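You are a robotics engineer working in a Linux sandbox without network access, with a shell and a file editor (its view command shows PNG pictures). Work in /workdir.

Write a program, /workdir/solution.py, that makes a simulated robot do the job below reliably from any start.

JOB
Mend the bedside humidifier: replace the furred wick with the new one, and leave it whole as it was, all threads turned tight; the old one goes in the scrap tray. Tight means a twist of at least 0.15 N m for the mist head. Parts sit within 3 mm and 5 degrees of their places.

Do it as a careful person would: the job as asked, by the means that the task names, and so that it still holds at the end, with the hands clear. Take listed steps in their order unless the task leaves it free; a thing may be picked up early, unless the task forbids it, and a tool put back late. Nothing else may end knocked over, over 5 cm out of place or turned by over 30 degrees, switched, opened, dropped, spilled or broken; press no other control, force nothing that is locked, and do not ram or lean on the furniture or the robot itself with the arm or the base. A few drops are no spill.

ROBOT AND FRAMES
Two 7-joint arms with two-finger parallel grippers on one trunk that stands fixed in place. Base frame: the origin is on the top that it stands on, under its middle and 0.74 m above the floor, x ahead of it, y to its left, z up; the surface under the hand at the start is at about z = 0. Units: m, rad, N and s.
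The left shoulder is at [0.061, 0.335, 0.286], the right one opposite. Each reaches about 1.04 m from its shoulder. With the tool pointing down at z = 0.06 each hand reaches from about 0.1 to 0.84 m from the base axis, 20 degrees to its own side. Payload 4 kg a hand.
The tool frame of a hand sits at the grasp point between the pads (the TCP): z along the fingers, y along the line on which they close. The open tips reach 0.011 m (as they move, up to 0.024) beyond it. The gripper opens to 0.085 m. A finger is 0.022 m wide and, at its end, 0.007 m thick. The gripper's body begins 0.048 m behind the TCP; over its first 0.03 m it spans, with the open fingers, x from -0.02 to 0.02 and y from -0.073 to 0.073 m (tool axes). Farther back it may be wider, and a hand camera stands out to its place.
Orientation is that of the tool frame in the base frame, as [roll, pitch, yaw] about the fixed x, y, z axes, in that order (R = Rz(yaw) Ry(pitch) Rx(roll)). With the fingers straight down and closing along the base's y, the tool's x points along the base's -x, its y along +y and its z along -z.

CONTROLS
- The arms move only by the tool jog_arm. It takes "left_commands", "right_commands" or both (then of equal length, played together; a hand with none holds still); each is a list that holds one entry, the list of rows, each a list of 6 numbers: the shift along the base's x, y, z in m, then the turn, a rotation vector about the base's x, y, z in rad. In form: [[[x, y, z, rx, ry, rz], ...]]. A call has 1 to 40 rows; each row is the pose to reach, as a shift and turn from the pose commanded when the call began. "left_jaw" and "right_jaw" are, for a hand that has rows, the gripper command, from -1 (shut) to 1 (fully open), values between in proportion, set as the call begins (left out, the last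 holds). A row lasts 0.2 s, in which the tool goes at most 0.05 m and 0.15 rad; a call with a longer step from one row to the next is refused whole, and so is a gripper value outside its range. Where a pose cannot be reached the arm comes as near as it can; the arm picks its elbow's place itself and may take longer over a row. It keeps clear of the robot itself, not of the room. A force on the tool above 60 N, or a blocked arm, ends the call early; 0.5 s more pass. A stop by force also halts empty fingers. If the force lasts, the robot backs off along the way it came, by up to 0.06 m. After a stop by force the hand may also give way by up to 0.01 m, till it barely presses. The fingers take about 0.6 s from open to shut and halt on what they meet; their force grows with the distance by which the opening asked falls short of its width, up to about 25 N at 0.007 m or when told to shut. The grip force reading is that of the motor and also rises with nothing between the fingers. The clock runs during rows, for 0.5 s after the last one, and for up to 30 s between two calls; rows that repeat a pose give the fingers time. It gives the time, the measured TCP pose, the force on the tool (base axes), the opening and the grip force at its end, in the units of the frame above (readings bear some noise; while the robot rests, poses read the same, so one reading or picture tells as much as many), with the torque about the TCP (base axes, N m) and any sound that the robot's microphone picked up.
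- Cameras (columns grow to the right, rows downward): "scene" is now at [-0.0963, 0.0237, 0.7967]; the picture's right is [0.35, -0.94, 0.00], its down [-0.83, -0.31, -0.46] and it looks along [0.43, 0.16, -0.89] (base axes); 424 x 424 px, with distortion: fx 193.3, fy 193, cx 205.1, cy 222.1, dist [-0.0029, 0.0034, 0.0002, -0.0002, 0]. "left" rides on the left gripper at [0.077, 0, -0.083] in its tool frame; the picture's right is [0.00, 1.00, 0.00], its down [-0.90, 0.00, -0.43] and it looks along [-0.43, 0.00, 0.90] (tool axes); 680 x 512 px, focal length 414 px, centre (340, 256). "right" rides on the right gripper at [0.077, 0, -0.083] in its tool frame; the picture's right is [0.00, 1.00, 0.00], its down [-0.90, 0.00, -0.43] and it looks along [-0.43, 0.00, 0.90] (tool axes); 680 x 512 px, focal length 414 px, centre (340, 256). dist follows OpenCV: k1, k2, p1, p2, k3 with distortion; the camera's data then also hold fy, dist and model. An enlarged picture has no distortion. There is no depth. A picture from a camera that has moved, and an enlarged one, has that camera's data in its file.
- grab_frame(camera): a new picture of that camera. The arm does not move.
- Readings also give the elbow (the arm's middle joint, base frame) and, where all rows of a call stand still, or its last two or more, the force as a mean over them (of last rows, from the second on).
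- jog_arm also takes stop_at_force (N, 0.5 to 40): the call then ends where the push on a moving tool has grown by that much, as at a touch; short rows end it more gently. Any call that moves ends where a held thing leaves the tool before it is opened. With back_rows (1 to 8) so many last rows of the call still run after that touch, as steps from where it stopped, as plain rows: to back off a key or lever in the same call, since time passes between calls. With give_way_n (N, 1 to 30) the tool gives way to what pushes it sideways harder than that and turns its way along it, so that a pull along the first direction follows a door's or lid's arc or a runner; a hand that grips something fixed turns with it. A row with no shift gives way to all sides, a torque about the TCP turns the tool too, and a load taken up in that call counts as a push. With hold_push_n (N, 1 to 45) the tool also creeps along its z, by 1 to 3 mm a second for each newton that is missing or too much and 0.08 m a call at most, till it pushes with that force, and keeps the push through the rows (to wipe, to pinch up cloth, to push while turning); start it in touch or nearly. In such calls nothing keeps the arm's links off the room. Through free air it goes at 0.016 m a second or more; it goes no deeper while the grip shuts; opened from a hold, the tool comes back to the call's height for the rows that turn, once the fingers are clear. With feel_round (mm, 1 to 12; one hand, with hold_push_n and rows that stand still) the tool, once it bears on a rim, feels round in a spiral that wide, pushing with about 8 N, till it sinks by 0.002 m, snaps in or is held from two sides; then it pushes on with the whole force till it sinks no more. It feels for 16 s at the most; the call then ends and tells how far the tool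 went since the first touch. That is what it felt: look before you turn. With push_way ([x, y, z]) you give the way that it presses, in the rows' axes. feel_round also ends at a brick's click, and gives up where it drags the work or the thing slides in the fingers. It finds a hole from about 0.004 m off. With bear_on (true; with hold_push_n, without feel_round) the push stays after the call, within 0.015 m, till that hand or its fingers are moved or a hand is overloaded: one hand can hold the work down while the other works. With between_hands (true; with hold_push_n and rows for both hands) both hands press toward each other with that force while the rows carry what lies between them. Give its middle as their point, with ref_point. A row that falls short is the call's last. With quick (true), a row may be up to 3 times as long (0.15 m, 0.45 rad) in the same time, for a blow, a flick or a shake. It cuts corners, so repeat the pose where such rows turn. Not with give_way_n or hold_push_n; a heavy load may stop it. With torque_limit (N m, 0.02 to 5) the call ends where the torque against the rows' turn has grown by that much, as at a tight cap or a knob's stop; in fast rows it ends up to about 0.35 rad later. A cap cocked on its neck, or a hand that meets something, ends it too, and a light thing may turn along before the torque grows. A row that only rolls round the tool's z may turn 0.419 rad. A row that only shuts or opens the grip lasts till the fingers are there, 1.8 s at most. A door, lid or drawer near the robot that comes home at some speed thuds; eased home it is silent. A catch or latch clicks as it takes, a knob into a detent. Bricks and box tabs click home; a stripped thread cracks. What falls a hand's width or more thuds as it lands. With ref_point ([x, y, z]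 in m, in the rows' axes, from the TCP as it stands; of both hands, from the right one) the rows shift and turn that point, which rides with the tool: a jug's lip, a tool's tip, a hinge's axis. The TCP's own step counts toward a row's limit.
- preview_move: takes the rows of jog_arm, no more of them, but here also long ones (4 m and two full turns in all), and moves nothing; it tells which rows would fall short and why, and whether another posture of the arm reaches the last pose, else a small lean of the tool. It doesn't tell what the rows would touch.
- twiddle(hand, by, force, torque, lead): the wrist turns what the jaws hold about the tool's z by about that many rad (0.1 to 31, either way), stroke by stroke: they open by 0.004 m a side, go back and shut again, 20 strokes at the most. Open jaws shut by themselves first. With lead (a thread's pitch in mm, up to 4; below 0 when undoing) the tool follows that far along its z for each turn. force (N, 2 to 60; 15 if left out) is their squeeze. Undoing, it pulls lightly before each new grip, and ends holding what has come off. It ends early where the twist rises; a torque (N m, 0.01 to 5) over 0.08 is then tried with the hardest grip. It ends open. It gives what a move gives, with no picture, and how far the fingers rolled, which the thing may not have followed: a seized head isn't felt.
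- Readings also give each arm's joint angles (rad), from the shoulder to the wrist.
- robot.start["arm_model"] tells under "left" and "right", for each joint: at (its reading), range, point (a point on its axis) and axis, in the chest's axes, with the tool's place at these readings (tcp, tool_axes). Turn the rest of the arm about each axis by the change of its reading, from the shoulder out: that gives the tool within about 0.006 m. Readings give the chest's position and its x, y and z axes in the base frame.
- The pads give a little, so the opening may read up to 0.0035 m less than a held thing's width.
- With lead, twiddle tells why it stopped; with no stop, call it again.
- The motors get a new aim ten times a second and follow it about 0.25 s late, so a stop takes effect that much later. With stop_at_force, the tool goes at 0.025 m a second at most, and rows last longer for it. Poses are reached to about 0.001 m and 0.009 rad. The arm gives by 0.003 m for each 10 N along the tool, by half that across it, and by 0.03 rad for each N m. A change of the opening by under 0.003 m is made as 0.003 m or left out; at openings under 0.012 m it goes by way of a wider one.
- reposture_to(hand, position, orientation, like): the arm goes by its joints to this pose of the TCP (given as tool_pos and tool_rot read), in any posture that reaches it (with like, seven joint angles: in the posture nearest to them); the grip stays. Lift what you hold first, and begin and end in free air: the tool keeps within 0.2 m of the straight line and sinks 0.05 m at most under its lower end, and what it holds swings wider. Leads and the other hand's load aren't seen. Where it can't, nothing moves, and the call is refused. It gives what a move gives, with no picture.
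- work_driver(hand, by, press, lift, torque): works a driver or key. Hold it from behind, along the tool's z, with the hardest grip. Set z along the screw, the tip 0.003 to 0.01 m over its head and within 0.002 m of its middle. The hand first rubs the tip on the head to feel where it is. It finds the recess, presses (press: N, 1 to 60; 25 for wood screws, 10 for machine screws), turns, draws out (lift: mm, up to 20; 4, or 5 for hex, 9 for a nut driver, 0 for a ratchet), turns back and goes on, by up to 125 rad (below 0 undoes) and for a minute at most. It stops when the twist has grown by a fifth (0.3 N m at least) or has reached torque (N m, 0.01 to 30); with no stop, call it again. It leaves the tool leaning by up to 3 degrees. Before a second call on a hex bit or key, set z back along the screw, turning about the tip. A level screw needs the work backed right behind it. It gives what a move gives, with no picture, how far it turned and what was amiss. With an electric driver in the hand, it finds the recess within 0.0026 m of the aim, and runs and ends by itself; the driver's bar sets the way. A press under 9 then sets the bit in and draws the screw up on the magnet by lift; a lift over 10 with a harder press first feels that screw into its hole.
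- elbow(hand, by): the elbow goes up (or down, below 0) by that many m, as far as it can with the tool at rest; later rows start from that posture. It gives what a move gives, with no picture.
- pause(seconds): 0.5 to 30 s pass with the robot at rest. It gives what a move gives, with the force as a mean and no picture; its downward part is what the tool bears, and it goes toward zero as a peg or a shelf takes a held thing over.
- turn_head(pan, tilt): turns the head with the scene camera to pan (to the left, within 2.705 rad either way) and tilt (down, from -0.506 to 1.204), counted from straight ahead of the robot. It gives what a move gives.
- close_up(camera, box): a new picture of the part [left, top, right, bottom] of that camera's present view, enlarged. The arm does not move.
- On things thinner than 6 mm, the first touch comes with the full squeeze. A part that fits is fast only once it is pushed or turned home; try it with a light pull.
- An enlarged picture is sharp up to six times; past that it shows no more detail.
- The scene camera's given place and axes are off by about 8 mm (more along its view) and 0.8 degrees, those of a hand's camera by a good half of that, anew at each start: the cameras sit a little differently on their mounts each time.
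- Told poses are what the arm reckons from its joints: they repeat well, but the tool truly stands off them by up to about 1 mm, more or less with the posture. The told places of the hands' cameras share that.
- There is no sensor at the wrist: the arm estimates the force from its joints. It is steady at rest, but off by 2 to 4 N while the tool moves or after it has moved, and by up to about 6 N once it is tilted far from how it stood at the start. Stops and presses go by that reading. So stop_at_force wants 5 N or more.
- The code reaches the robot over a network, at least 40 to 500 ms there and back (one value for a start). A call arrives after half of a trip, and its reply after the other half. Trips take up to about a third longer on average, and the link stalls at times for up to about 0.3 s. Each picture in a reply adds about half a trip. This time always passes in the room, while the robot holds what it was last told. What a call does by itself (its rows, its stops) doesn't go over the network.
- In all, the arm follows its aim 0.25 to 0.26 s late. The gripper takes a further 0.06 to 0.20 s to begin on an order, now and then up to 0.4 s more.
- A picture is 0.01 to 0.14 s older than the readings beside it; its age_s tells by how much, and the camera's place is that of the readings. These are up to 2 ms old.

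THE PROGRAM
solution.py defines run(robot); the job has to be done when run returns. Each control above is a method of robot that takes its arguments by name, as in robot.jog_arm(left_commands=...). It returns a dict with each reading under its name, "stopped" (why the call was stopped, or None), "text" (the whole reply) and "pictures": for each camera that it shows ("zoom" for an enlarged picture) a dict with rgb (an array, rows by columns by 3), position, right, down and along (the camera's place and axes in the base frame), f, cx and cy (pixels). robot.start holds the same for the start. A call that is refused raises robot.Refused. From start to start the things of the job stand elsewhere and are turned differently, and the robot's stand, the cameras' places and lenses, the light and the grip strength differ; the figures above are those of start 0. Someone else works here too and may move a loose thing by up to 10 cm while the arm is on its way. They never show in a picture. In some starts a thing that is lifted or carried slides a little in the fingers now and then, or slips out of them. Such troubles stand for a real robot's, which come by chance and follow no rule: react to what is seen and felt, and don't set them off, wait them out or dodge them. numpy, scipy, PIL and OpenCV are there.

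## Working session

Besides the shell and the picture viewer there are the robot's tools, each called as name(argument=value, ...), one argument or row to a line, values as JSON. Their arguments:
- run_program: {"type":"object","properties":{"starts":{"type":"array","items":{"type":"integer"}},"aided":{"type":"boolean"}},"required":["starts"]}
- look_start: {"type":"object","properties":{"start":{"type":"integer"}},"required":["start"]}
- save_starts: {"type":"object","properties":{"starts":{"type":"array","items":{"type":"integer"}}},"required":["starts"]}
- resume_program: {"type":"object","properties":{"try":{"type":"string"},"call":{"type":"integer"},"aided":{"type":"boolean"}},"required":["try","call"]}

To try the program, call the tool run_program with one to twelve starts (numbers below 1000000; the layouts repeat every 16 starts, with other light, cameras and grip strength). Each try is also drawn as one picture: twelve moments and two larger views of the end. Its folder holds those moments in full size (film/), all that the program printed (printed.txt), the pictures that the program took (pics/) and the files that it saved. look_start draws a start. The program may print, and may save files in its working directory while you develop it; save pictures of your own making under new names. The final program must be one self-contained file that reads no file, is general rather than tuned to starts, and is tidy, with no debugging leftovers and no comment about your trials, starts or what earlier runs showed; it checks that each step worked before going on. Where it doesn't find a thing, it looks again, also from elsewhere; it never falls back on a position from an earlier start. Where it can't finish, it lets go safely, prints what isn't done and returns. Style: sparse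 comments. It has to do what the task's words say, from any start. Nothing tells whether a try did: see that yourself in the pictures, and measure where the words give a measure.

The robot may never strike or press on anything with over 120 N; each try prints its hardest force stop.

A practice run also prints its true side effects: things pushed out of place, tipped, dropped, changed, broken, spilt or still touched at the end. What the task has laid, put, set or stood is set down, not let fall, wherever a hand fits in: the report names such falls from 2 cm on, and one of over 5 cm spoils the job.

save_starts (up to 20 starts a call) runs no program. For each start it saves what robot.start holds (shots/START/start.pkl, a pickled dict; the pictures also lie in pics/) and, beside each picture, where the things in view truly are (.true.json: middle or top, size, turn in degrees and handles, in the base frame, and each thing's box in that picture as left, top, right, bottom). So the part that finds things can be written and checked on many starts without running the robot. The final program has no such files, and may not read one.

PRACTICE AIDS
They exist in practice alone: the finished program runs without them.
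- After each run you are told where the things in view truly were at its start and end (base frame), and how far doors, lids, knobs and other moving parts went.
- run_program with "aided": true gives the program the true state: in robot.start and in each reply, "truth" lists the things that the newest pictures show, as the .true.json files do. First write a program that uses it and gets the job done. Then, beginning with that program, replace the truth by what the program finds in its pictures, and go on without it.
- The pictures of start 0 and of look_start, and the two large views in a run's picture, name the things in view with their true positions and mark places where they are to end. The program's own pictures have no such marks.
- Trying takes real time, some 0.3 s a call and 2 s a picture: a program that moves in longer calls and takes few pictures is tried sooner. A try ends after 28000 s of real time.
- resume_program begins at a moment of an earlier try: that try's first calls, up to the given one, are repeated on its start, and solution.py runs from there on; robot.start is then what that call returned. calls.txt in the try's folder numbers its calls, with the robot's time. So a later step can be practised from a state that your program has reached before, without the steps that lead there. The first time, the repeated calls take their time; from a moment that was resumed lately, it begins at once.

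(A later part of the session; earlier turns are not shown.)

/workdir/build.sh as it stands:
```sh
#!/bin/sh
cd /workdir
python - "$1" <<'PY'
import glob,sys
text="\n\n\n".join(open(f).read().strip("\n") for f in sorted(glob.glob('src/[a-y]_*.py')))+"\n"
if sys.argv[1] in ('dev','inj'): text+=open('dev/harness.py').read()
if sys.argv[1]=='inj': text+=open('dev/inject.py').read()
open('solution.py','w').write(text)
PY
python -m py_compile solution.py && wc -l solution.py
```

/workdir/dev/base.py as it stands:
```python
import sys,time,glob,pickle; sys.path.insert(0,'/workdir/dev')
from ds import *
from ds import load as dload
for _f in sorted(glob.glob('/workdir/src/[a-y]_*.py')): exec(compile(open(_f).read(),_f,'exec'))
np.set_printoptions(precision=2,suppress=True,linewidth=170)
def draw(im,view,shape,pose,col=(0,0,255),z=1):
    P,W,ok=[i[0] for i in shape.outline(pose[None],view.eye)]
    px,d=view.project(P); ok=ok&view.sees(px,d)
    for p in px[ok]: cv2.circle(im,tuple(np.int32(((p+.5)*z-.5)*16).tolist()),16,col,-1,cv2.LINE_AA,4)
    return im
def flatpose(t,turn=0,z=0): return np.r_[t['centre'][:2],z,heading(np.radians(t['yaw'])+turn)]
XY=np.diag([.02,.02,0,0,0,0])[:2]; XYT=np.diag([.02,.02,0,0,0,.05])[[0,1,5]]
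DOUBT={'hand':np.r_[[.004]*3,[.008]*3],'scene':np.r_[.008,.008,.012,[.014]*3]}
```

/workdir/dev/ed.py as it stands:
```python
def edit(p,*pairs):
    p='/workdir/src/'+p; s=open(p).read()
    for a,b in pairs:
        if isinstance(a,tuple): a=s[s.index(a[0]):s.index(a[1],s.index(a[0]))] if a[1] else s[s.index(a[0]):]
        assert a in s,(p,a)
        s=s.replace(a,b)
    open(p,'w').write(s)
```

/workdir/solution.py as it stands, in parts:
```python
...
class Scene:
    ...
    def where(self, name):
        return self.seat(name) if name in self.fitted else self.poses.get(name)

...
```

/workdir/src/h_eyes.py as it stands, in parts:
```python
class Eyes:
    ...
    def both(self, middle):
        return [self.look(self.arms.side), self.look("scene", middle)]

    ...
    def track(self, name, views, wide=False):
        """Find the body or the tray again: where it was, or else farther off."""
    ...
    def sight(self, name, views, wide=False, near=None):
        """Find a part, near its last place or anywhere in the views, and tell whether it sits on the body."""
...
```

```bash
cd /workdir; cat src/h_eyes.py src/i_plan.py
```

```text
class Eyes:
    """Takes pictures and keeps the scene up to date from them."""

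    def __init__(self, robot, scene, arms):
        self.robot, self.scene, self.arms = robot, scene, arms
        self.mounts = {camera: np.zeros(6) for camera in ("scene", "left", "right")}
        self.grounds = {}
        self.whole = None

    def look(self, camera, middle=None, width=0.3):
        if camera == "scene":
            size = np.array(self.robot.start["pictures"]["scene"]["rgb"].shape[1::-1])
            box = np.r_[0, 0, size]
            if middle is not None:
                pixel, depth = self.whole.project(middle[:3])
                half = np.clip(0.5 * width * self.whole.f / depth, size.min() / 12, size.min() / 2)
                pixel = np.clip(pixel, half, size - half)
                box = np.r_[pixel - half, pixel + half]
            picture = self.robot.close_up(camera=camera, box=[int(edge) for edge in box])["pictures"]["zoom"]
        else:
            picture = self.robot.grab_frame(camera=camera)["pictures"][camera]
        view = View(camera, picture, self.mounts[camera])
        view.robot = self.arms.hulls()
        self.balance(view)
        return view

    def both(self, middle):
        return [self.look(self.arms.side), self.look("scene", middle)]

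    def overhead(self):
        return self.look("scene", self.scene.poses["board"], 0.9)

    def balance(self, view):
        """Take the board's wood and the table round it as the measures for colours."""
        if "board" not in self.scene.poses:
            return
        board = self.scene.poses["board"]
        local = grid(np.linspace(-0.36, 0.36, 49), np.linspace(-0.23, 0.23, 31), [BOARD_TOP])
        points = board[:3] + local @ Flat.axes(board[None])[0]
        self.uncover(None, [view])
        pixels, depth = view.project(points)
        inset, bare = self.scene.inset("board", points), view.sees(pixels, depth) & (self.scene.floor(points) < BOARD_TOP + 0.001)
        grounds = self.grounds.setdefault(view.camera, view.grounds)
        for i, where in enumerate((bare & (inset > 0.02), bare & (inset < -0.02))):
            if where.sum() > 40:
                grounds[i] = np.median(view.sample(view.tone, pixels[where]), axis=0)
        view.grounds = grounds.copy()

    def uncover(self, name, views):
        """Let everything but this thing hide what is behind it."""
        hulls = self.scene.hulls((name,))
        if self.arms.load not in (None, name):
            hulls += SHAPES[self.arms.load].hulls(self.arms.carried())
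        for view in views:
            view.cover(hulls)

    def place(self, name, guesses, views, spread, least):
        """Find a thing that stays level."""
        shape = self.scene.shape(name)
        self.uncover(name, views)
        pose, merit = search(shape, guesses, views, SWIVEL if isinstance(shape, Flat) else SLIDE, spread)
        if merit > least:
            self.scene.poses[name] = pose
        return merit > least

    def on_board(self, step, turns, margin):
        board = self.scene.poses["board"]
        x, y, turn = grid(*(np.arange(-half - margin, half + margin, step) for half in BOARD.boxes[0, 3:5]), turns).T
        points = board[:3] + np.c_[x, y, 0 * x + BOARD_TOP] @ Flat.axes(board[None])[0]
        return np.c_[points, np.cos(turn), np.sin(turn), 0 * turn]

    def track(self, name, views, wide=False):
        """Find the body or the tray again: where it was, or else farther off."""
        pose, level = self.scene.poses.get(name), name == "tray"
        if pose is not None and self.place(name, around(pose, 0.008, 0.004), views, 0.003, 0.5):
            return True
        if pose is not None and not wide:
            guesses = around(pose, 0.13, 0.009, np.arange(-0.8, 0.81, 0.16) if level else (0.0,))
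        else:
            guesses = self.on_board(0.01, np.arange(0, np.pi, 0.17) if level else (0.0,), 0.05)
            guesses[:, 3:] = guesses[:, 3:] if level else UP
        return self.place(name, guesses, views, 0.006, 0.5)

    def first_look(self):
        """Find the board and what stands on and behind it, with the scene camera alone."""
        scene = self.scene
        x, y, turn = grid(np.arange(0.1, 0.9, 0.025), np.arange(-0.6, 0.61, 0.025), np.arange(36) * np.pi / 36).T
        for pan, tilt in ((0.0, 1.1), (0.5, 1.0), (-0.5, 1.0), (0.0, 0.8)):
            self.arms.call("turn_head", pan=pan, tilt=tilt)
            self.whole = self.look("scene")
            if self.place("board", np.c_[x, y, 0 * x, np.cos(turn), np.sin(turn), 0 * x], [self.whole], 0.014, 0.45):
                break
        else:
            raise Trouble("the parts board is not to be seen")
        view = self.overhead()
        scene.poses["board"], = adjust([(BOARD, scene.poses["board"], SWIVEL)], [view, self.whole],
                                       (0.012, 0.006, 0.003), self.mounts, {"scene": DOUBTS["scene"]})
        guesses = around(scene.poses["board"], 0.6, 0.02, np.arange(-0.8, 0.81, 0.1))
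        outward = guesses[:, :3] - scene.poses["board"][:3]
        guesses[:, 3:] *= np.where(np.cross(guesses[:, 3:], outward)[:, 2:] < 0, -1, 1)
        self.place("leaflet", guesses[scene.inset("board", guesses[:, :3]) < -0.08], [self.whole], 0.012, 0.25)
        if not self.track("body", [view]):
            raise Trouble("the humidifier is not to be seen")
        self.track("tray", [view])
        self.sight("new wick", [view], wide=True)
        return view

    def find_sockets(self, views):
        guesses = self.on_board(0.006, (0.0,), -0.015)
        guesses[:, 3:] = UP
        for name in ("socket 1", "socket 2"):
            free = self.scene.gaps(guesses[:, :3] + 0.018 * UP, ("table", "board", name)) > 0.012
            self.place(name, guesses[free], views, 0.003, 0.35)

    def calibrate(self, views, overhead=None):
        """Fit the hand camera's mount to views from round the body, and the scene camera's with it."""
        scene, side = self.scene, self.arms.side
        before, seen = scene.poses["body"], []
        for view in views:
            self.uncover("body", [view])
            seen.append(search(scene.shape("body"), around(before, 0.04, 0.005), [view], SLIDE, 0.004)[0])
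        shift = np.r_[np.median(seen, axis=0)[:3] - before[:3], 0, 0, 0] * (overhead is not None)
        things = [(scene.shape("body"), before + shift, SLIDE), (BOARD, scene.poses["board"] + shift, SWIVEL)]
        mounts, loose = dict(self.mounts), {side: DOUBTS["hand"]}
        body, board = adjust(things, views, (0.014, 0.01, 0.006, 0.003, 0.002, 0.0012), mounts, loose)
        if overhead is not None:
            mounts["scene"] = mounts["scene"] + np.r_[overhead.told[0] @ (body - before)[:3], 0, 0, 0]
            things = [(things[0][0], body, 0.01 * SLIDE), (BOARD, board, 0.01 * SWIVEL)]
            self.uncover("body", [overhead])
            adjust(things, [overhead], (0.01, 0.006, 0.004, 0.003), mounts, {"scene": DOUBTS["scene"]})
        if min(support(things[0][0], body[None], [view], 0.001)[0][0] for view in views) < 0.5:
            return False
        self.mounts = mounts
        if overhead is not None:
            self.whole.mount(mounts["scene"])
            for name in scene.poses.keys() - {"mast"}:
                scene.poses[name] = scene.poses[name] + np.r_[(body - before)[:3], 0, 0, 0]
            scene.poses["board"] = board
        scene.poses["body"] = body
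        return True

    def seeds(self, name, view, near=None):
        """Guesses for a part that may lie anywhere and anyhow."""
        scene, shape, axes = self.scene, SHAPES[name], all_axes(name)

        def wanted(points):
            if near is not None:
                return np.linalg.norm((points - near[:3])[:, :2], axis=1) < 0.12
            return scene.inset("board", points) > -0.35

        view.cover([hull for other in ("leaflet", "mast") if other in scene.poses
                    for hull in FURNITURE[other].hulls(scene.poses[other])])
        groups = []
        for pixel in hints(view, shape.colour, wanted):
            floors, guesses = [float(scene.floor(view.on_level(pixel, 0.02))[0])], []
            if np.linalg.norm((view.on_level(pixel, 0.11)[0] - scene.poses["body"][:3])[:2]) < 0.08:
                floors += [0.05, 0.082]
            for floor, along in grid(floors, shape.z[-1] * np.array([0] if name == "mist head" else [-0.6, 0, 0.6, 1])):
                heights = floor + shape.depth(axes) + along * axes[:, 2]
                guesses.append(np.c_[view.on_level(np.tile(pixel, (len(axes), 1)), heights) - along * axes, axes])
            groups.append(np.concatenate(guesses))
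        return groups

    def standing(self, name, near=None):
        """Guesses for a part that stands upright."""
        guesses = self.on_board(0.007, (0.0,), 0.1) if near is None else around(near, 0.12, 0.005)
        guesses[:, 2] = self.scene.floor(guesses[:, :3]) + SHAPES[name].z[-1]
        guesses[:, 3:] = UP
        return guesses

    def sight(self, name, views, wide=False, near=None):
        """Find a part, near its last place or anywhere in the views, and tell whether it sits on the body."""
        scene, shape = self.scene, SHAPES[name]
        last, fitted = scene.where(name), dict(scene.fitted)
        on_body = wide or last is not None and np.linalg.norm((last - scene.poses["body"])[:2]) < 0.01
        if name in STUBS and on_body and fitted.keys() <= {name}:
            self.track("body", views)
            pose, merit = search(STUBS[name], scene.seat(name)[None], views, SEATED, 0.002)
            if merit > 0.3 and self.neck_light(views) > (0.25 if name == "new wick" else -0.1):
                scene.forget(name)
                scene.fitted[name] = SEATS[name]
                return True
            if not wide:
                return False
        scene.fitted.pop(name, None)
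        groups = [] if last is None else [around(last, 0.012, 0.004)]
        if last is not None and name not in fitted and tilt_of(last[3:]) > 0.06:
            lifts, leans = grid((-0.007, 0, 0.007, 0.014), np.arange(-2, 3) * 0.17).T
            others = moved(np.tile(last, (len(lifts), 1)), np.c_[np.outer(lifts, UP), np.outer(leans, unit(np.cross(last[3:], UP)))])
            groups += [around(scene.rest(name, last), 0.02, 0.004), np.concatenate([around(pose, 0.016, 0.004) for pose in others])]
        if wide:
            groups += [self.standing(name, near)] + [group for view in views for group in self.seeds(name, view, near)]
        self.uncover(name, views)
        finds = [search(shape, guesses, views, FREE, 0.004 if wide else 0.003, 3, lambda poses: scene.doubt(name, poses))
                 for guesses in groups]
        finds = [(pose, merit) for pose, merit in finds if merit > (0.45 + scene.distrust(name, pose) if wide else 0.4)]
        if not finds:
            scene.fitted = fitted
            return False
        likely = scene.last_seen.get(name, scene.poses["body"]) if last is None else last
        pose, merit = max(finds, key=lambda find: find[1] - 0.4 * np.linalg.norm((find[0] - likely)[:2]) - scene.distrust(name, find[0]))
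        flipped = np.r_[pose[:3], -pose[3:]]
        if name in STUBS and pose[5] < 0 or name == "mist head" and rate(shape, flipped[None], views, 0.0005)[0] > merit + 0.04:
            pose = flipped
        scene.poses[name] = self.settled(name, pose, merit, views)
        self.check_seat(name, views)
        return True

    def follow(self, name):
        """Find a part again with both cameras, where it was or near there."""
        last = self.scene.where(name)
        views = self.both(last)
        return self.sight(name, views) or self.sight(name, views, wide=True, near=last)

    def neck_light(self, views):
        """How much lighter the neck's opening shows than its rim; an empty one is dark."""
        foot, contrasts = self.scene.poses["body"][:3], []
        self.uncover("body", views)
        for view in views:
            facing = np.arctan2(*(view.eye - foot)[1::-1])
            opening = grid([0.008], np.arange(16) * np.pi / 8, (0.093, 0.098, 0.103, 0.107))
            rim = grid([0.015], facing + np.linspace(-1.3, 1.3, 15), [0.091])
            lights = []
            for r, a, z in (opening.T, rim.T):
                pixels, depth = view.project(foot + np.c_[r * np.cos(a), r * np.sin(a), z])
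                lights.append(view.sample(view.tone[..., 2], pixels[view.sees(pixels, depth - 0.01)]))
            if len(lights[0]) > 0.7 * len(opening) and len(lights[1]) > 0.3 * len(rim):
                contrasts.append(np.percentile(lights[0], 25) - np.median(lights[1]))
        return np.mean(contrasts) if contrasts else np.inf

    def settled(self, name, pose, merit, views):
        """Prefer the plain reading, that the part rests on the floor, if it fits as well."""
        shape, plain = SHAPES[name], self.scene.rest(name, pose)
        if np.linalg.norm(plain[3:] - pose[3:]) < 0.2 and abs(plain[2] - pose[2]) < 0.015:
            plain, = adjust([(shape, plain, SWIVEL)], views, (0.008, 0.005, *FINE))
            if rate(shape, plain[None], views, 0.0005)[0] > merit - 0.12:
                return plain
        return pose

    def check_seat(self, name, views):
        scene, pose = self.scene, self.scene.poses[name]
        height = pose[2] - BOARD_TOP
        most = 0.003 if name == "hood" else 0.009
        if name in STUBS or not -0.003 < height - SEATS[name] < most or tilt_of(pose[3:]) > 0.07:
            return
        if name != "hood" and np.linalg.norm((pose - scene.poses["body"])[:2]) > 0.004:
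            self.track("body", views)
            if np.linalg.norm((pose - scene.poses["body"])[:2]) > 0.004:
                return
        scene.forget(name)
        scene.fitted[name] = height
        scene.poses["body"] = np.r_[pose[:2], BOARD_TOP, UP]

    def in_hand(self, views):
        """See how the carried part lies between the fingers now."""
        name, pose, axes = self.arms.load, self.arms.carried(), self.arms.axes()
        x, y, z = np.c_[axes, np.zeros((3, 3))]
        spin = np.c_[np.zeros((3, 3)), axes]
        freedoms = np.array([0.004 * x, 0.0005 * y, 0.004 * z, 0.02 * spin[0], 0.15 * spin[1], 0.02 * spin[2]])
        shifts = grid(np.arange(-3, 4) * 0.003, np.arange(-3, 4) * 0.003, np.arange(-3, 4) * 0.07)
        self.uncover(name, views)
        guesses = moved(np.tile(pose, (len(shifts), 1)), shifts @ np.array([x, z, spin[1]]))
        pose, merit = search(SHAPES[name], guesses, views, freedoms, 0.002, 5)
        if merit > 0.25:
            self.arms.hold(name, pose)

    def unchanged(self, name, view):
        pose = self.scene.where(name)
        stub = name in STUBS and name in self.scene.fitted
        self.uncover("body" if name in self.scene.fitted else name, [view])
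        return pose is not None and rate(STUBS[name] if stub else self.scene.shape(name), pose[None], [view], 0.001)[0] > 0.5

    def review(self, views, skip=None, drop=False):
        """Look for whatever no longer shows where it was; with drop, forget what is not found."""
        scene = self.scene
        for name in ("body", "tray", *SHAPES):
            if name == skip or name not in scene.poses or name == "body" and skip in scene.fitted:
                continue
            self.uncover(name, views)
            merit, share = support(scene.shape(name), scene.poses[name][None], views, 0.0015)
            if share[0] > 0.5 and merit[0] < 0.4:
                found = self.sight(name, views, True, scene.poses[name]) if name in SHAPES else self.track(name, views)
                if drop and not found and name != "body":
                    scene.lose(name, scene.poses[name])

class Planner:
    """Chooses where the hand stands to take a part and to set it down."""

    def __init__(self, scene, arms):
        self.scene, self.arms = scene, arms

    @staticmethod
    def crowding(scene, name, stances):
        width, way = GRIPS[name][0], way_in(name, stances) if name in scene.poses else UP
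        lifts = [lift * way for lift in (0.0, 0.02, 0.045, 0.075)]
        wide, shut = hand_cloud(width + ROOM), hand_cloud(width)
        tips = wide[:, 2] > -0.012
        near = np.minimum(scene.clearance(stances, wide[tips], (), lifts), scene.clearance(stances, shut[shut[:, 2] > 0], (name,)))
        far = scene.clearance(stances, wide[~tips], (), lifts)
        return np.where((near > 0.001) & (far > 0.006), 40 * np.maximum(0.012 - near, 0) + 40 * np.maximum(0.025 - far, 0), np.inf)

    def cheapest(self, scene, name, stances, cost, count):
        """The best few stances with room for the hand, as (cost, stance)."""
        order = np.argsort(cost)[:min(np.isfinite(cost).sum(), 200)]
        found = []
        for i in range(0, len(order), 12):
            some = order[i:i + 12]
            if len(found) >= count and cost[some[0]] + 0.2 > found[count - 1][0]:
                break
            found += [pair for pair in zip(cost[some] + self.crowding(scene, name, stances[some]), stances[some]) if pair[0] < 99]
            found.sort(key=lambda pair: pair[0])
        return found[:count]

    def holds(self, name, pose, plumb):
        """For each way that the part can lie between the fingers: its pose there, the stances, and their costs."""
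        (width, depth), here = GRIPS[name], self.arms.stance()
        upright = abs(pose[5]) > 0.995
        turns = (here[3] if upright else np.arctan2(pose[4], pose[3])) + np.arange(24) * np.pi / 12
        ends = (-1,) if name == "mist head" and pose[5] < -0.5 else (1, -1) if name in STUBS and pose[5] < 0.5 else (1,)
        pitches = (0.0,) if plumb else np.arange(-8, 9) * 0.13
        options = grid(ends, pitches, (0, 0.015, 0.04) if name in STUBS else (0,), (0,) if upright else (0, 0.003, 0.006))
        for end, pitch, deeper, higher in options:
            for turn in [turns] if upright else [turns[:1], turns[12:13], turns[1:12], turns[13:]]:
                stances = np.c_[np.zeros((len(turn), 3)), turn, pitch + 0 * turn]
                axes = tool_axes(stances)
                axis = axes @ (end * pose[3:])
                along = SHAPES[name].z[-1] - depth - deeper + 0.011 * np.abs(axis[:, ::2]).sum(1, keepdims=True)
                offset = axes[:, 2] * (fingertip(width) - 0.011) - along * end * pose[3:] - higher * UP
                stances[:, :3] = pose[:3] - offset
                stances = self.arms.unwound(stances)
                cost = np.maximum(self.arms.strain(stances), self.arms.strain(before_grasp(name, stances)))
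                cost += 0.1 * np.abs(stances[:, 3] - here[3]) + 0.8 * pitch ** 2 + 0.4 * (pitch != 0) + 40 * higher - 3 * deeper
                cost = np.where((np.abs(axis[:, 1]) < 0.12) & (axis[:, 2] < 0.2), cost + 3 * np.abs(axis[:, 1]), np.inf)
                if np.isfinite(cost.min()):
                    best = cost.argmin()
                    yield np.r_[axes[best] @ offset[best], axis[best] * (1 if name in STUBS else end)], stances, cost

    def targets(self, name, goal):
        """Where the part may end (x, y, floor, cost), and by how much its gripped end may lean there."""
        scene = self.scene
        if goal == "seat":
            return np.r_[scene.poses["body"][:2], BOARD_TOP + SEATS[name], 0][None], (0.0,)
        if goal == "tray":
            offsets = grid((-0.012, 0, 0.012), (-0.012, 0, 0.012), (TRAY_FLOOR,))
            return np.c_[scene.poses["tray"][:3] + offsets, np.zeros(9)], (-1.5, -1.3, 1.3, 1.5)
        return scene.spots(name), (-np.pi / 2, np.pi / 2) if goal == "over" else (0.0,)

    def settings(self, name, goal, held, start, targets):
        """Stances that bring the held part to its goal, and their costs."""
        shape, (places, leans) = SHAPES[name], targets
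        index, turn, lean = grid(np.arange(len(places)), start[3] + np.arange(24) * np.pi / 12, leans).T
        places = places[index.astype(int)]
        wanted = wrap(lean - np.arctan2(held[3], -held[5]))
        most = 1.6 if name == "hood" else 1.05
        stances = np.c_[places[:, :3], turn, np.clip(wanted, -most, most)]
        axes = tool_axes(stances)
        axis = held[3:] @ axes
        stances[:, :3] += shape.z[-1] * (axis - UP) if goal == "seat" else shape.depth(axis)[:, None] * UP
        cost = places[:, 3] + 0.8 * stances[:, 4] ** 2
        if goal == "tray":
            inset = self.scene.inset("tray", shape.corners(np.c_[stances[:, :3], axis])).min(1)
            cost += np.where(inset > 0.008, 40 * np.maximum(0.02 - inset, 0), np.inf) + 2 * np.abs(np.cos(lean))
        stances[:, :3] -= held[:3] @ axes
        stances = self.arms.unwound(stances)
        cost += self.arms.strain(stances) + 2 * np.linalg.norm((stances - start)[:, :2], axis=1)
        cost += (1.5 if name == "hood" and held[5] < -0.95 else 0.15) * np.abs(stances[:, 3] - start[3])
        short = np.abs(wanted - stances[:, 4])
        return stances, np.where(short < (0.35 if (name, goal) == ("hood", "aside") else 0.03), cost + 5 * short, np.inf)

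    def grasps(self, name, goal):
        """The best stances for taking a part so that it can go on to its goal, as (cost, stance, pose in the hand)."""
        pose, before, after = self.scene.where(name), self.scene.without(name), self.scene.without(name)
        before.poses[name] = pose
        targets = goal and self.targets(name, goal)
        ranked = []
        for held, stances, cost in self.holds(name, pose, goal is None or name == "mist head" and name in self.scene.fitted):
            onward = self.settings(name, goal, held, stances[cost.argmin()], targets)[1].min() if goal else 0
            ranked.append((cost.min() + onward, held, stances, cost))
        found = []
        for least, held, stances, cost in sorted(ranked, key=lambda hold: hold[0]):
            if least > 99 or len(found) > 5 and least + 0.5 > found[0][0]:
                break
            for first, stance in self.cheapest(before, name, stances, cost, 3):
                onward = self.cheapest(after, name, *self.settings(name, goal, held, stance, targets), 1) if goal else [(0,)]
                if not onward:
                    break
                found.append((first + onward[0][0], stance, held))
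            found.sort(key=lambda grasp: grasp[0])
        return found

    def placings(self, goal):
        name = self.arms.load
        options = self.settings(name, goal, self.arms.held, self.arms.stance(), self.targets(name, goal))
        return self.cheapest(self.scene, name, *options, 10)
```

```bash
cd /workdir; cat src/j_job.py
```

```text
class Job:
    def __init__(self, robot):
        self.scene = Scene()
        self.arms = Arms(robot, self.scene)
        self.eyes = Eyes(robot, self.scene, self.arms)
        self.planner = Planner(self.scene, self.arms)
        self.calibrated = set()
        self.stuck = None
        self.thread = "tight"

    def over(self, point, height, turn=0.0, pitch=0.0):
        stance = np.r_[point[:2], height, 0, pitch]
        stance[3] = self.arms.bearing(stance) + turn
        return stance

    def go(self, stance):
        path = np.isfinite(self.arms.strain(stance)) and self.arms.way(stance)
        if path:
            self.arms.follow(path, OPEN)
        return bool(path)

    def prepare(self):
        arms, eyes, scene = self.arms, self.eyes, self.scene
        for arms.side in ("left", "right"):
            arms.park()
        overhead = eyes.first_look()
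        strains = {}
        for arms.side in ("left", "right"):
            places = [scene.poses[name] for name in ("body", "body", "tray", "new wick") if name in scene.poses]
            strains[arms.side] = sum(min(arms.strain(self.over(place, 0.15)), 2) for place in places)
        arms.side = min(strains, key=strains.get)
        views = self.calibrate(overhead)
        eyes.track("tray", [overhead])
        eyes.review([overhead])
        eyes.find_sockets([overhead, views[0]])

    def calibrate(self, overhead=None):
        views = []
        for height, turn, pitch in ((0.34, 1.3, 0), (0.23, 1.3, 0), (0.23, -1.3, 0), (0.25, -0.6, 0.3), (0.23, 0, 0)):
            if self.go(self.over(self.scene.poses["body"], height, turn, pitch)):
                views.append(self.eyes.look(self.arms.side))
        if len(views) < 3 or not self.eyes.calibrate(views, overhead):
            raise Trouble("the hand camera could not be set up")
        self.calibrated.add(self.arms.side)
        return views

    def choose_hand(self, cost):
        """Change hands if the other one has it much easier."""
        arms, costs = self.arms, {}
        own = arms.side
        for arms.side in (own, "right" if own == "left" else "left"):
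            costs[arms.side] = cost() + 2.5 * (arms.side != own) + 8 * (arms.side == self.stuck)
            if costs[own] < 5:
                break
        arms.side, best = own, min(costs, key=costs.get)
        if best != own:
            arms.park()
            arms.side = best
        if best not in self.calibrated:
            self.calibrate()

    def approach(self, options, hover, look):
        """Hover over the best reachable option and look, until the choice stays where the hand is."""
        arms, looks, parked = self.arms, 0, False
        while True:
            choices = options()[:12]
            for _, stance, *rest in choices:
                above = hover(stance)
                if looks and (np.abs(above - arms.stance()) < [0.006, 0.006, 0.012, 0.08, 0.08]).all() and arms.reaches([stance]):
                    return stance, *rest
                path = arms.way(above, [stance])
                if path:
                    break
            else:
                if parked or not choices:
                    self.stuck = arms.side
                    raise Trouble("there is no way to get there")
                arms.park()
                looks, parked = 0, True
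                continue
            arms.follow(path, None if arms.load else OPEN)
            if looks == 3:
                return stance, *rest
            look()
            looks += 1

    def grip(self, name, goal):
        """Shut the fingers on a part; gives its pose in the hand."""
        arms, eyes, scene = self.arms, self.eyes, self.scene
        width = GRIPS[name][0]

        def look():
            if not eyes.follow(name):
                if name not in scene.fitted:
                    scene.lose(name, scene.poses[name])
                raise Trouble(f"the {name} is not where it was")
            eyes.review([eyes.overhead()], skip=name)
            if self.next_step() != (name, goal):
                raise Surprise

        def grasps():
            return self.planner.grasps(name, goal)

        self.choose_hand(lambda: min((cost for cost, *_ in grasps()), default=np.inf))
        stance, held = self.approach(grasps, lambda stance: before_grasp(name, stance), look)
        self.stuck = None
        arms.jaws(width + ROOM)
        if arms.lower(stance, 9, way_in(name, stance)) > 0.003:
            raise Trouble(f"something is in the way to the {name}")
        arms.jaws(0)
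        if abs(arms.read("width") - width + 0.001) > 0.004:
            raise Trouble(f"the fingers missed the {name}")
        return held

    def put(self, goal):
        arms, eyes, scene = self.arms, self.eyes, self.scene
        name, shape = arms.load, SHAPES[arms.load]

        def hover(stance):
            top = BOARD_TOP + scene.shape("body").z[-1] + 0.015 if goal == "seat" else 0.11
            return np.r_[stance[:2], top - (shape.skin(arms.held) @ tool_axes(stance))[:, 2].min(), stance[3:]]

        def look():
            views = eyes.both(arms.carried() - [0, 0, 0.04, 0, 0, 0])
            eyes.in_hand(views)
            if goal in ("seat", "tray"):
                eyes.track("body" if goal == "seat" else goal, views)
            eyes.review([eyes.overhead()], skip="body" if goal == "seat" else goal)

        low, high = TOUCHES[name] if goal == "seat" else (-0.01, 0.006)
        for _ in range(4):
            stance, = self.approach(lambda: self.planner.placings(goal), hover, look)
            if low < arms.lower(stance - [0, 0, 0.007, 0, 0], 7) - 0.007 < high:
                break
            arms.rise(hover(stance)[2] - arms.stance()[2])
        else:
            raise Trouble(f"the {name} does not come to rest where it should")
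        self.let_go()

    def let_go(self):
        arms, name = self.arms, self.arms.load
        self.scene.poses[name] = arms.release()
        arms.rise(max(0.05, 0.135 - arms.stance()[2]))
        if not self.eyes.follow(name):
            self.scene.lose(name, self.scene.poses[name])
            raise Trouble(f"the {name} did not stay where it was put")

    def carry(self, name, goal):
        held = self.grip(name, goal)
        if name == "mist head" and name in self.scene.fitted and self.thread != "free":
            self.unscrew()
        self.scene.forget(name)
        self.arms.load, self.arms.held = name, held * [1, 0, 1, 1, 0, 1]
        self.put(goal)

    def unscrew(self):
        """Break the head loose while pressing, so that the body stays put, then twirl it off."""
        arms, self.thread = self.arms, "engaged"
        start = arms.read("tool_pos")
        if self.scene.fitted["mist head"] < SEATS["mist head"] + 0.004:
            arms.twist(0.0)
            arms.twist(0.5)
        for _ in range(4):
            if "still held" in arms.call("twiddle", hand=arms.side, by=-25, lead=-THREAD_PITCH, force=20):
                self.thread = "free"
                return
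            if np.linalg.norm(arms.read("tool_pos") - start - 0.004 * UP) > 0.005:
                raise Trouble("the fingers crept off the mist head")
        raise Trouble("the mist head does not come off")

    def tighten(self):
        """Twirl the head nearly home, turn it tight, and see that it is down on its seat."""
        arms, eyes, scene = self.arms, self.eyes, self.scene
        self.grip("mist head", None)
        gap = scene.fitted["mist head"] - SEATS["mist head"]
        undone = THREAD_ANGLE if self.thread == "free" else 2 * np.pi * (1000 * gap - 0.8) / THREAD_PITCH
        self.thread = "engaged"
        for _ in range(5):
            if undone < 1.1:
                break
            stopped = arms.call("twiddle", hand=arms.side, by=min(undone - 0.8, 25), lead=THREAD_PITCH, force=20, torque=0.22)
            undone = 0.0 if "rose to the torque" in stopped else undone - arms.now["fingers rolled"]
        twist = self.turn_home(undone)
        arms.jaws(GRIPS["mist head"][0] + ROOM)
        arms.rise(0.05)
        if not eyes.follow("mist head"):
            raise Trouble("the mist head is not where it was")
        if twist < TIGHT:
            raise Trouble("the mist head is not tight yet")
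        self.thread = "tight" if scene.fitted.get("mist head", 1) < SEATS["mist head"] + 0.003 else "jammed"

    def turn_home(self, undone):
        """The last part of the turn, in small steps while pressing; gives the twist reached."""
        arms = self.arms
        start = arms.stance()
        start[3] = arms.bearing(start) + 0.8
        arms.follow([start], GRIPS["mist head"][0] + ROOM)
        arms.jaws(0)
        step = np.clip(undone - 0.1, 0, 1) / 5
        slack = np.mean([arms.twist(0.0)] + [arms.twist(-step) for _ in range(5)])
        arms.twist(-0.25)
        twists = [arms.twist(-0.12) - slack for _ in range(3)]
        while len(twists) < 6 and np.mean(twists) < 1.4 * TIGHT:
            twists.append(arms.twist(-0.1) - slack)
        return max(np.mean(twists), np.mean(twists[-3:]))

    def next_step(self):
        """The part to see to and where it is to go; None when all is done."""
        scene = self.scene
        head = scene.where("mist head")
        aside = {name: (name, "aside") for name in SHAPES}
        if head is not None and head[5] < -0.5:
            aside["mist head"] = "mist head", "over"
        if "new wick" not in scene.fitted or self.thread == "jammed":
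            for name in ("hood", "mist head"):
                if not scene.stands(name):
                    return aside[name]
        if not scene.scrapped():
            return "old wick", "tray"
        for name in ("new wick", "mist head", "hood"):
            if name not in scene.fitted:
                return (name, "seat") if scene.stands(name) else aside[name]
            if name == "mist head" and self.thread != "tight":
                return name, None
        return None

    def inspect(self, name):
        """Look at a part from close by until it lies still; False if it is not there after all."""
        arms, scene = self.arms, self.scene
        for _ in range(20):
            last = scene.where(name)
            self.choose_hand(lambda: 0 if arms.way(self.over(last, 0.22)) else np.inf)
            if not (self.go(self.over(last, 0.22)) and self.eyes.follow(name)):
                scene.mistaken.append((name, last))
                scene.forget(name)
                return False
            if (np.abs(scene.where(name) - last) < np.repeat([0.003, 0.04], 3)).all():
                break
            arms.call("pause", seconds=2)
        return True

    def find(self, name):
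        """Look for a lost thing from above, then all over the table with the hand's camera."""
        arms, eyes, scene = self.arms, self.eyes, self.scene

        def spot(view):
            if name == "tray":
                return eyes.track(name, [view], wide=True)
            while eyes.sight(name, [view], wide=True):
                if self.inspect(name):
                    return True
            return False

        arms.park()
        if spot(eyes.overhead()) or spot(eyes.look("scene")):
            return
        for x, y in grid((0.25, 0.45, 0.62), (-0.35, -0.12, 0.12, 0.35)):
            if self.go(self.over(np.array([x, y]), 0.3)) and spot(eyes.look(arms.side)):
                return
        raise Trouble(f"the {name} is nowhere to be seen")

    def survey(self):
        """Get out of the view and check on everything."""
        self.arms.park()
        if not self.calibrated:
            return
        view, scene = self.eyes.overhead(), self.scene
        top = max(scene.fitted, key=SEATS.get, default=None)
        self.eyes.track("body", [view]) or self.eyes.track("body", [view], wide=True)
        if top and not self.eyes.unchanged(top, view):
            self.eyes.sight(top, [view], wide=True)
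        self.eyes.review([view], drop=True)

    def back_off(self):
        """Set down what is held, and get the fingers clear."""
        arms = self.arms
        if arms.load:
            try:
                return self.put("aside")
            except Trouble as trouble:
                print(f"{trouble}; setting down on the spot")
        if arms.load:
            arms.lower(arms.stance() * [1, 1, 0, 1, 1], 7)
            self.let_go()
        elif arms.read("finger_force") > 5 and arms.read("width") > 0.01:
            arms.jaws(arms.read("width") + ROOM)
        if arms.stance()[2] < 0.2:
            arms.rise(0.21 - arms.stance()[2])

    def advance(self):
        """Do the next thing; True once nothing is left."""
        scene = self.scene
        if not self.calibrated:
            self.prepare()
        if self.next_step() is None:
            self.survey()
            return self.next_step() is None
        name, goal = self.next_step()
        lost = [thing for thing in (name, "tray", "new wick") if scene.where(thing) is None]
        if lost:
            self.find(lost[0])
        elif goal is None:
            self.tighten()
        else:
            self.carry(name, goal)
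        return False

    def give_up(self):
        scene = self.scene
        for step in (self.back_off, self.arms.park):
            try:
                step()
            except Trouble as trouble:
                print(trouble)
        done = {"put the old wick in the scrap tray": scene.scrapped(), "fit the new wick": "new wick" in scene.fitted,
                "screw the mist head tight": "mist head" in scene.fitted and self.thread == "tight",
                "put the hood on": "hood" in scene.fitted}
        print("Not done:", "; ".join(task for task in done if not done[task]) or "the last check")


def run(robot):
    job, troubles, shaken = Job(robot), 0, False
    for _ in range(60):
        try:
            if shaken:
                job.back_off()
                job.survey()
                shaken = False
            if job.advance():
                print("The wick is replaced, the mist head is tight and the hood is back on.")
                return
        except Surprise:
            pass
        except Trouble as trouble:
            print(f"{trouble}; looking again")
            troubles, shaken = troubles + 1, True
            if troubles == 12:
                break
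    job.give_up()
```

```bash
cd /workdir; cat dev/harness.py dev/inject.py; cat dev/sum.py dev/snap.py; ls runs | tail -30
```

```text
# ---- development harness ----
import pickle, time, traceback
np.set_printoptions(precision=1, suppress=True, linewidth=200)
_MAXT = 5; _LOG = open('log.txt', 'w'); _T = {}; _SNAP = []; _PICS = []; _ST = {'t': 0, 'cpu': 0}
_N = {'board': 'humidifier parts board', 'body': 'humidifier body', 'tray': 'scrap tray', 'new wick': 'new wick',
      'old wick': 'furred wick', 'hood': 'humidifier hood', 'mist head': 'mist head'}
def _log(*a): print(f"{_ST['t']:6.1f}", *a, file=_LOG, flush=True)
class _Robot:
    def __init__(s, r): s.r = r; s.start = r.start; s.Refused = r.Refused; s.note(r.start); s.n = 0
    def note(s, r):
        for t in r.get('truth') or []:
            if 'centre' not in t: continue
            o = _T.get(t['name'])
            if o is not None and t['name'] != _N.get(_ST.get('busy')):
                d = np.r_[1000 * (np.array(t['centre']) - o['centre']), wrap(np.radians(t['yaw'] - o['yaw'])) * 57.3, t['tilt'] - o['tilt']]
                if (np.abs(d) > [2.5, 2.5, 2.5, 3, 3]).any(): _log('  MOVED', t['name'], d)
            _T[t['name']] = t
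    def __getattr__(s, name):
        def call(**k):
            s.n += 1
            try: r = getattr(s.r, name)(**k)
            except s.Refused as e: _log('  REFUSED', name, e); raise
            _ST['t'] = r.get('time', _ST['t']); s.note(r)
            if name == 'preview_move':
                if 'fall short' in r['text']: _log('  preview', r['text'][:160].replace('\n', ' '))
            elif name not in ('grab_frame', 'close_up'):
                h = k.get('hand') or ('left' if 'left_commands' in k else 'right')
                extra = {a: np.round(b, 2).tolist() for a, b in k.items() if 'commands' not in a and a not in ('hand', 'like', 'position', 'orientation')}
                _log(f'  #{s.n} {name[:4]} {h[0]}', len(k.get(h + '_commands', [[]])[0]), str(extra).replace("'", ''), 1000 * np.array(r[h + '_tool_pos']), 'F', np.array(r[h + '_wrist_force']), 'Tz', r[h + '_wrist_torque'][2],
                     'w', r[h + '_width'], 'g', r[h + '_finger_force'], (r['stopped'] or '')[:70], r.get('fingers rolled', ''), r.get('sound', ''))
            return r
        return call
def _err(name, pose):
    t = _T.get(_N.get(name))
    if pose is None or t is None: return f'{None if pose is None else 1000 * pose[:3]}'
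    d = 1000 * (pose[:3] - t['centre'])
    return f"err {d[:2]}" if name in ('body', 'tray') else f"err {d} tilt {np.degrees(tilt_of(pose[3:])):.0f}/{t['tilt']}"
_vi = View.__init__
def _vinit(s, camera, picture, mount):
    _vi(s, camera, picture, mount); s.id = len(_PICS)
    _PICS.append((camera, dict(picture, rgb=cv2.imencode('.png', np.asarray(picture['rgb']))[1])))
View.__init__ = _vinit
_se = search; _M = []
def search(*a, **k):
    r = _se(*a, **k); _M.append(round(r[1], 2)); return r
def _wrap_eyes(method):
    f = getattr(Eyes, method)
    def g(s, *a, **k):
        name, views = (s.arms.load, a[0]) if method == 'in_hand' else a[:2]
        _SNAP.append(dict(method=method, name=name, args=a[2:], kw=k, poses=dict(s.scene.poses), fitted=dict(s.scene.fitted), load=s.arms.load, held=s.arms.held, side=s.arms.side,
                          now={a: b for a, b in s.arms.now.items() if a.startswith(('left_', 'right_'))}, mounts=dict(s.mounts), truth=dict(_T), t=_ST['t'],
                          views=[(v.id, v.grounds, np.float32(np.concatenate(v.robot)), [len(h) for h in v.robot]) for v in views]))
        n = len(_SNAP) - 1; m = len(_M); t = time.process_time(); r = f(s, *a, **k)
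        _log(f' [{n}]', method, name, a[2:3], list(k), r, sorted(_M[m:])[::-1][:3], _err(name, s.arms.carried() if method == 'in_hand' else s.scene.where(name)), 'fitted' if name in s.scene.fitted else '', f'{time.process_time() - t:.1f}s')
        return r
    setattr(Eyes, method, g)
for _m in ('sight', 'track', 'in_hand'): _wrap_eyes(_m)
def _wrap_job(method):
    f = getattr(Job, method)
    def g(s, *a, **k):
        _log(method.upper(), *[x for x in a if isinstance(x, str)], s.arms.side)
        if method == 'back_off':
            _ST['cpu'] += 1
            if _ST['cpu'] > _MAXT: raise RuntimeError('too many troubles')
        if method in ('tighten', 'unscrew') and _T: _log('   REST rel', (_T['humidifier body']['yaw'] - _T['mist head']['yaw']) % 360, 'body', _T['humidifier body']['yaw'])
        if method in ('carry', 'tighten'): _ST['busy'] = a[0] if a else 'mist head'
        try: return f(s, *a, **k)
        except Trouble as e: _log('TROUBLE', method, e); raise
        finally:
            if method in ('carry', 'tighten'): _ST['busy'] = None
            if method == 'tighten' and _T: _log('TWIST', _T['mist head']['centre'], _T['humidifier body']['yaw'] - _T['mist head']['yaw'], _T['humidifier body']['yaw'])
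    setattr(Job, method, g)
for _m in ('prepare', 'calibrate', 'carry', 'put', 'unscrew', 'tighten', 'find', 'inspect', 'survey', 'back_off'): _wrap_job(_m)
_tw = Arms.twist
def _twist(s, angle):
    r = _tw(s, angle)
    if _T: _log('   PIECE', angle, 'Tz', r, 'head', _T['mist head']['yaw'], 'body', _T['humidifier body']['yaw'], 'rel', (_T['humidifier body']['yaw'] - _T['mist head']['yaw']) % 360, 'Fz', s.read('wrist_force')[2])
    return r
Arms.twist = _twist
_gr = Planner.grasps
def _grasps(s, name, goal):
    t = time.process_time(); r = _gr(s, name, goal)
    _log(' grasps', name, goal, s.arms.side, len(r), f'{r[0][0]:.2f} az/pitch {np.degrees(r[0][1][3:])} held {1000 * r[0][2][:3]}' if r else '', f'{time.process_time() - t:.1f}s'); return r
Planner.grasps = _grasps
_pl = Planner.placings
def _placings(s, goal):
    t = time.process_time(); r = _pl(s, goal)
    _log(' placings', len(r), f'{r[0][0]:.2f} {1000 * r[0][1][:3]} az/pitch {np.degrees(r[0][1][3:])}' if r else '', f'{time.process_time() - t:.1f}s'); return r
Planner.placings = _placings
_run = run
def run(robot):
    try: _run(_Robot(robot))
    except Exception: _log(traceback.format_exc()); print(traceback.format_exc()[-200:])
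    finally: pickle.dump((_SNAP, _PICS, {k: v for k, v in robot.start.items() if k in ('arm_model', 'chest position')}), open('snap.pkl', 'wb'))
# ---- fault injection ----
_STEPS = [('hood', 'aside'), ('mist head', 'aside'), ('old wick', 'tray'), ('new wick', 'seat'), ('mist head', 'seat'), ('hood', 'seat')]
_I = {}
_ji = Job.__init__
def _jinit(s, robot):
    _ji(s, robot); g = _I['g'] = np.random.default_rng(int(robot.start['pictures']['scene']['f'] * 1e4) + _SALT)
    _I['slip'] = [_STEPS[i] for i in g.choice(6, _NSLIP, replace=False, p=[.12, .14, .24, .24, .14, .12])]
    _I['move'] = [(_STEPS[i % 6], i // 6) for i in g.choice(12, _NMOVE, replace=False)]
    _log('PLAN', _I['slip'], _I['move'])
Job.__init__ = _jinit
_ca = Job.carry
def _carry(s, name, goal):
    _I['step'] = name, goal
    try: return _ca(s, name, goal)
    finally: _I['step'] = None
Job.carry = _carry
_ap = Job.approach
def _approach(s, options, hover, look):
    key = _I.get('step'), int(bool(s.arms.load))
    if key in _I['move']:
        _I['move'].remove(key); (name, goal), held = key; sc = s.scene; g = _I['g']
        thing = {'seat': 'body', 'tray': 'tray'}.get(goal) if held else 'body' if name in sc.fitted else name
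        if thing:
            for _ in range(50):
                shift = heading(g.uniform(0, 6.3)) * g.uniform(0.03, 0.1); pose = sc.poses[thing] + np.r_[shift, 0, 0, 0]
                if sc.gaps(pose[None, :3] * [1, 1, 0] + 0.03 * UP, ('table', 'board', thing), 0.2)[0] > (0.02 if thing in STUBS else 0.06): break
            sc.poses[thing] = pose; _log('INJECT move', thing, 1000 * shift)
            if g.random() < 0.7: look = lambda: None
    return _ap(s, options, hover, look)
Job.approach = _approach
_fo = Arms.follow
def _follow(s, path, width=None, pace=1.0):
    if s.load and _I.get('step') in _I['slip']:
        _I['slip'].remove(_I['step'])
        rows = np.concatenate([between(a, b, 0.03, 0.095, ease=True)[1:] for a, b in zip([s.stance(), *path], path)])
        n = int(_I['g'].integers(1, max(len(rows) - 2, 2))); s.play(rows[:n]); _log('INJECT slip', s.load, 1000 * s.carried()[:3])
        s.call('jog_arm', **s.rows(rows[n:n + 3]), **{s.side + '_jaw': (GRIPS[s.load][0] + 0.02) / 0.0425 - 1})
        s.jaws(0)
    return _fo(s, path, width, pace)
Arms.follow = _follow
_SALT, _NSLIP, _NMOVE, _MAXT = 0, 2, 2, 6
import sys,glob,re
for d in sorted(glob.glob(f'/workdir/runs/{sys.argv[1]}_*')):
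    L=open(d+'/log.txt').read().split('\n'); print('==',d.split('/')[-1],L[-2][:7])
    rest=None; P=[]; t=False
    for l in L:
        if 'TIGHTEN' in l: t=True; P=[]
        if t and 'REST' in l: rest=float(l.split()[3]); b0=float(l.split()[5])
        if t and 'PIECE' in l: w=l.split(); P.append((float(w[4]),(float(w[10])-rest+180)%360-180,(float(w[8])-b0+180)%360-180))
        if 'TWIST' in l and P:
            t=False; s=sum(p[0] for p in P[:6])/6; print('  slack %.2f'%s,' '.join('%.2f@%.0f'%(p[0]-s,p[1]) for p in P[6:]),'body',P[-1][2]); P=[]
        m=re.search(r'MOVED (.*?) \[(.*)\]',l)
        if m and max(abs(float(x)) for x in m.group(2).split()[:3])>5: print(l[:110])
        m=re.search(r'\[(\d+)\] .*err \[(.*?)\]',l)
        if m and int(m.group(1))>2 and max(abs(float(x)) for x in m.group(2).split())>3.5 or ' False ' in l or 'TROUBLE' in l and 'put' not in l or 'REFUSED' in l or 'FIND' in l or 'INJECT' in l or 'Error' in l: print(l[:150])
from base import *
import base
N={'board':'humidifier parts board','body':'humidifier body','tray':'scrap tray','new wick':'new wick','old wick':'furred wick','hood':'humidifier hood','mist head':'mist head'}
class Dummy:
    class Refused(Exception): pass
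_cache={}
def snaps(run):
    if run not in _cache: _cache.clear(); _cache[run]=pickle.load(open(f'/workdir/runs/{run}/snap.pkl','rb'))
    return _cache[run]
def restore(run,i):
    SN,P,st=snaps(run); s=SN[i]; r=Dummy(); r.start=st
    sc=Scene(); sc.poses=dict(s['poses']); sc.fitted=dict(s['fitted']); a=Arms(r,sc); a.now=s['now']; a.side=s['side']; a.load=s['load']; a.held=s['held']
    e=Eyes(r,sc,a); e.mounts=dict(s['mounts']); V=[]
    for id,wood,rob,n in s['views']:
        cam,p=P[id]; p=dict(p,rgb=cv2.imdecode(p['rgb'],1)); v=View(cam,p,e.mounts[cam]); v.robot=np.split(np.float64(rob),np.cumsum(n)[:-1]); e.balance(v) if np.ndim(wood)==1 else setattr(v,'grounds',wood); v.rgb=p['rgb']; V.append(v)
    return s,sc,a,e,V
MER=[]
_s=base.search
def _search(*a,**k):
    r=_s(*a,**k); MER.append(round(r[1],2)); return r
base.search=_search
def redo(run,i,show=False):
    s,sc,a,e,V=restore(run,i); MER.clear(); t=time.time(); name=s['name']
    r=e.in_hand(V) if s['method']=='in_hand' else getattr(e,s['method'])(name,V,*s['args'],**s['kw'])
    pose=a.carried() if s['method']=='in_hand' else sc.where(name); T=s['truth'].get(N[name])
    err=None if pose is None or T is None else (1000*(pose[:3]-T['centre']))[:2 if name in('body','tray') else 3]
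    line=f"{run}[{i}] {s['method']} {name} {s['args'][:1]} {list(s['kw'])} {r} {sorted(MER)[::-1][:5]} err {None if err is None else np.round(err,1)} tilt {pose is not None and round(np.degrees(tilt_of(pose[3:])))}/{T and T['tilt']} {'fitted' if name in sc.fitted else ''} {time.time()-t:.1f}s"
    ims=[]
    if show:
        for v in V:
            im=v.rgb.copy(); e.uncover('body' if name in sc.fitted else name,[v])
            if show==2: im[v.front<8]//=2
            if pose is not None: draw(im,v,STUBS[name] if name in STUBS and name in sc.fitted else sc.shape(name),pose)
            ims.append(im)
    return line,r,err,ims
if __name__=='__main__':
    ims=[]
    for arg in sys.argv[1:]:
        run,idx=arg.split(':')
        for i in idx.split(','):
            l,r,err,im=redo(run,int(i),int(os.environ.get('M',1))); print(l); ims+=im
    save('v/a.png',mont(ims,min(len(ims),int(os.environ.get('C',4))),float(os.environ.get('Z',1))))
017_start13
017_start18
017_start22
017_start3
017_start5
018_start16
018_start17
018_start19
018_start20
018_start23
018_start25
018_start26
018_start30
019_start30
020_start16
020_start17
020_start19
020_start20
020_start23
020_start25
020_start26
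021_start23
022_start23
023_start16
023_start19
023_start21
023_start23
023_start24
023_start27
023_start28
```

```bash
cd /workdir/dev; cat ed.py; python - <<'E'
from ed import edit
edit('h_eyes.py',('''        last = self.scene.where(name)
        views = self.both(last)
        return self.sight(name, views) or self.sight(name, views, wide=True, near=last)
''','''        last = self.scene.where(name)
        views = self.both(last)
        if self.sight(name, views):
            return True
        if name in self.scene.fitted and self.track("body", views) and self.sight(name, views):
            return True
        return self.sight(name, views, wide=True, near=last)
'''))
E
cd ..; ./build.sh final; python -m pyflakes solution.py 2>&1 | head; tail -5 solution.py
```

```text
def edit(p,*pairs):
    p='/workdir/src/'+p; s=open(p).read()
    for a,b in pairs:
        if isinstance(a,tuple): a=s[s.index(a[0]):s.index(a[1],s.index(a[0]))] if a[1] else s[s.index(a[0]):]
        assert a in s,(p,a)
        s=s.replace(a,b)
    open(p,'w').write(s)
1594 solution.py
python3.13: No module named pyflakes
            print(f"{trouble}; looking again")
            troubles, shaken = troubles + 1, True
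            if troubles == 12:
                break
    job.give_up()
```

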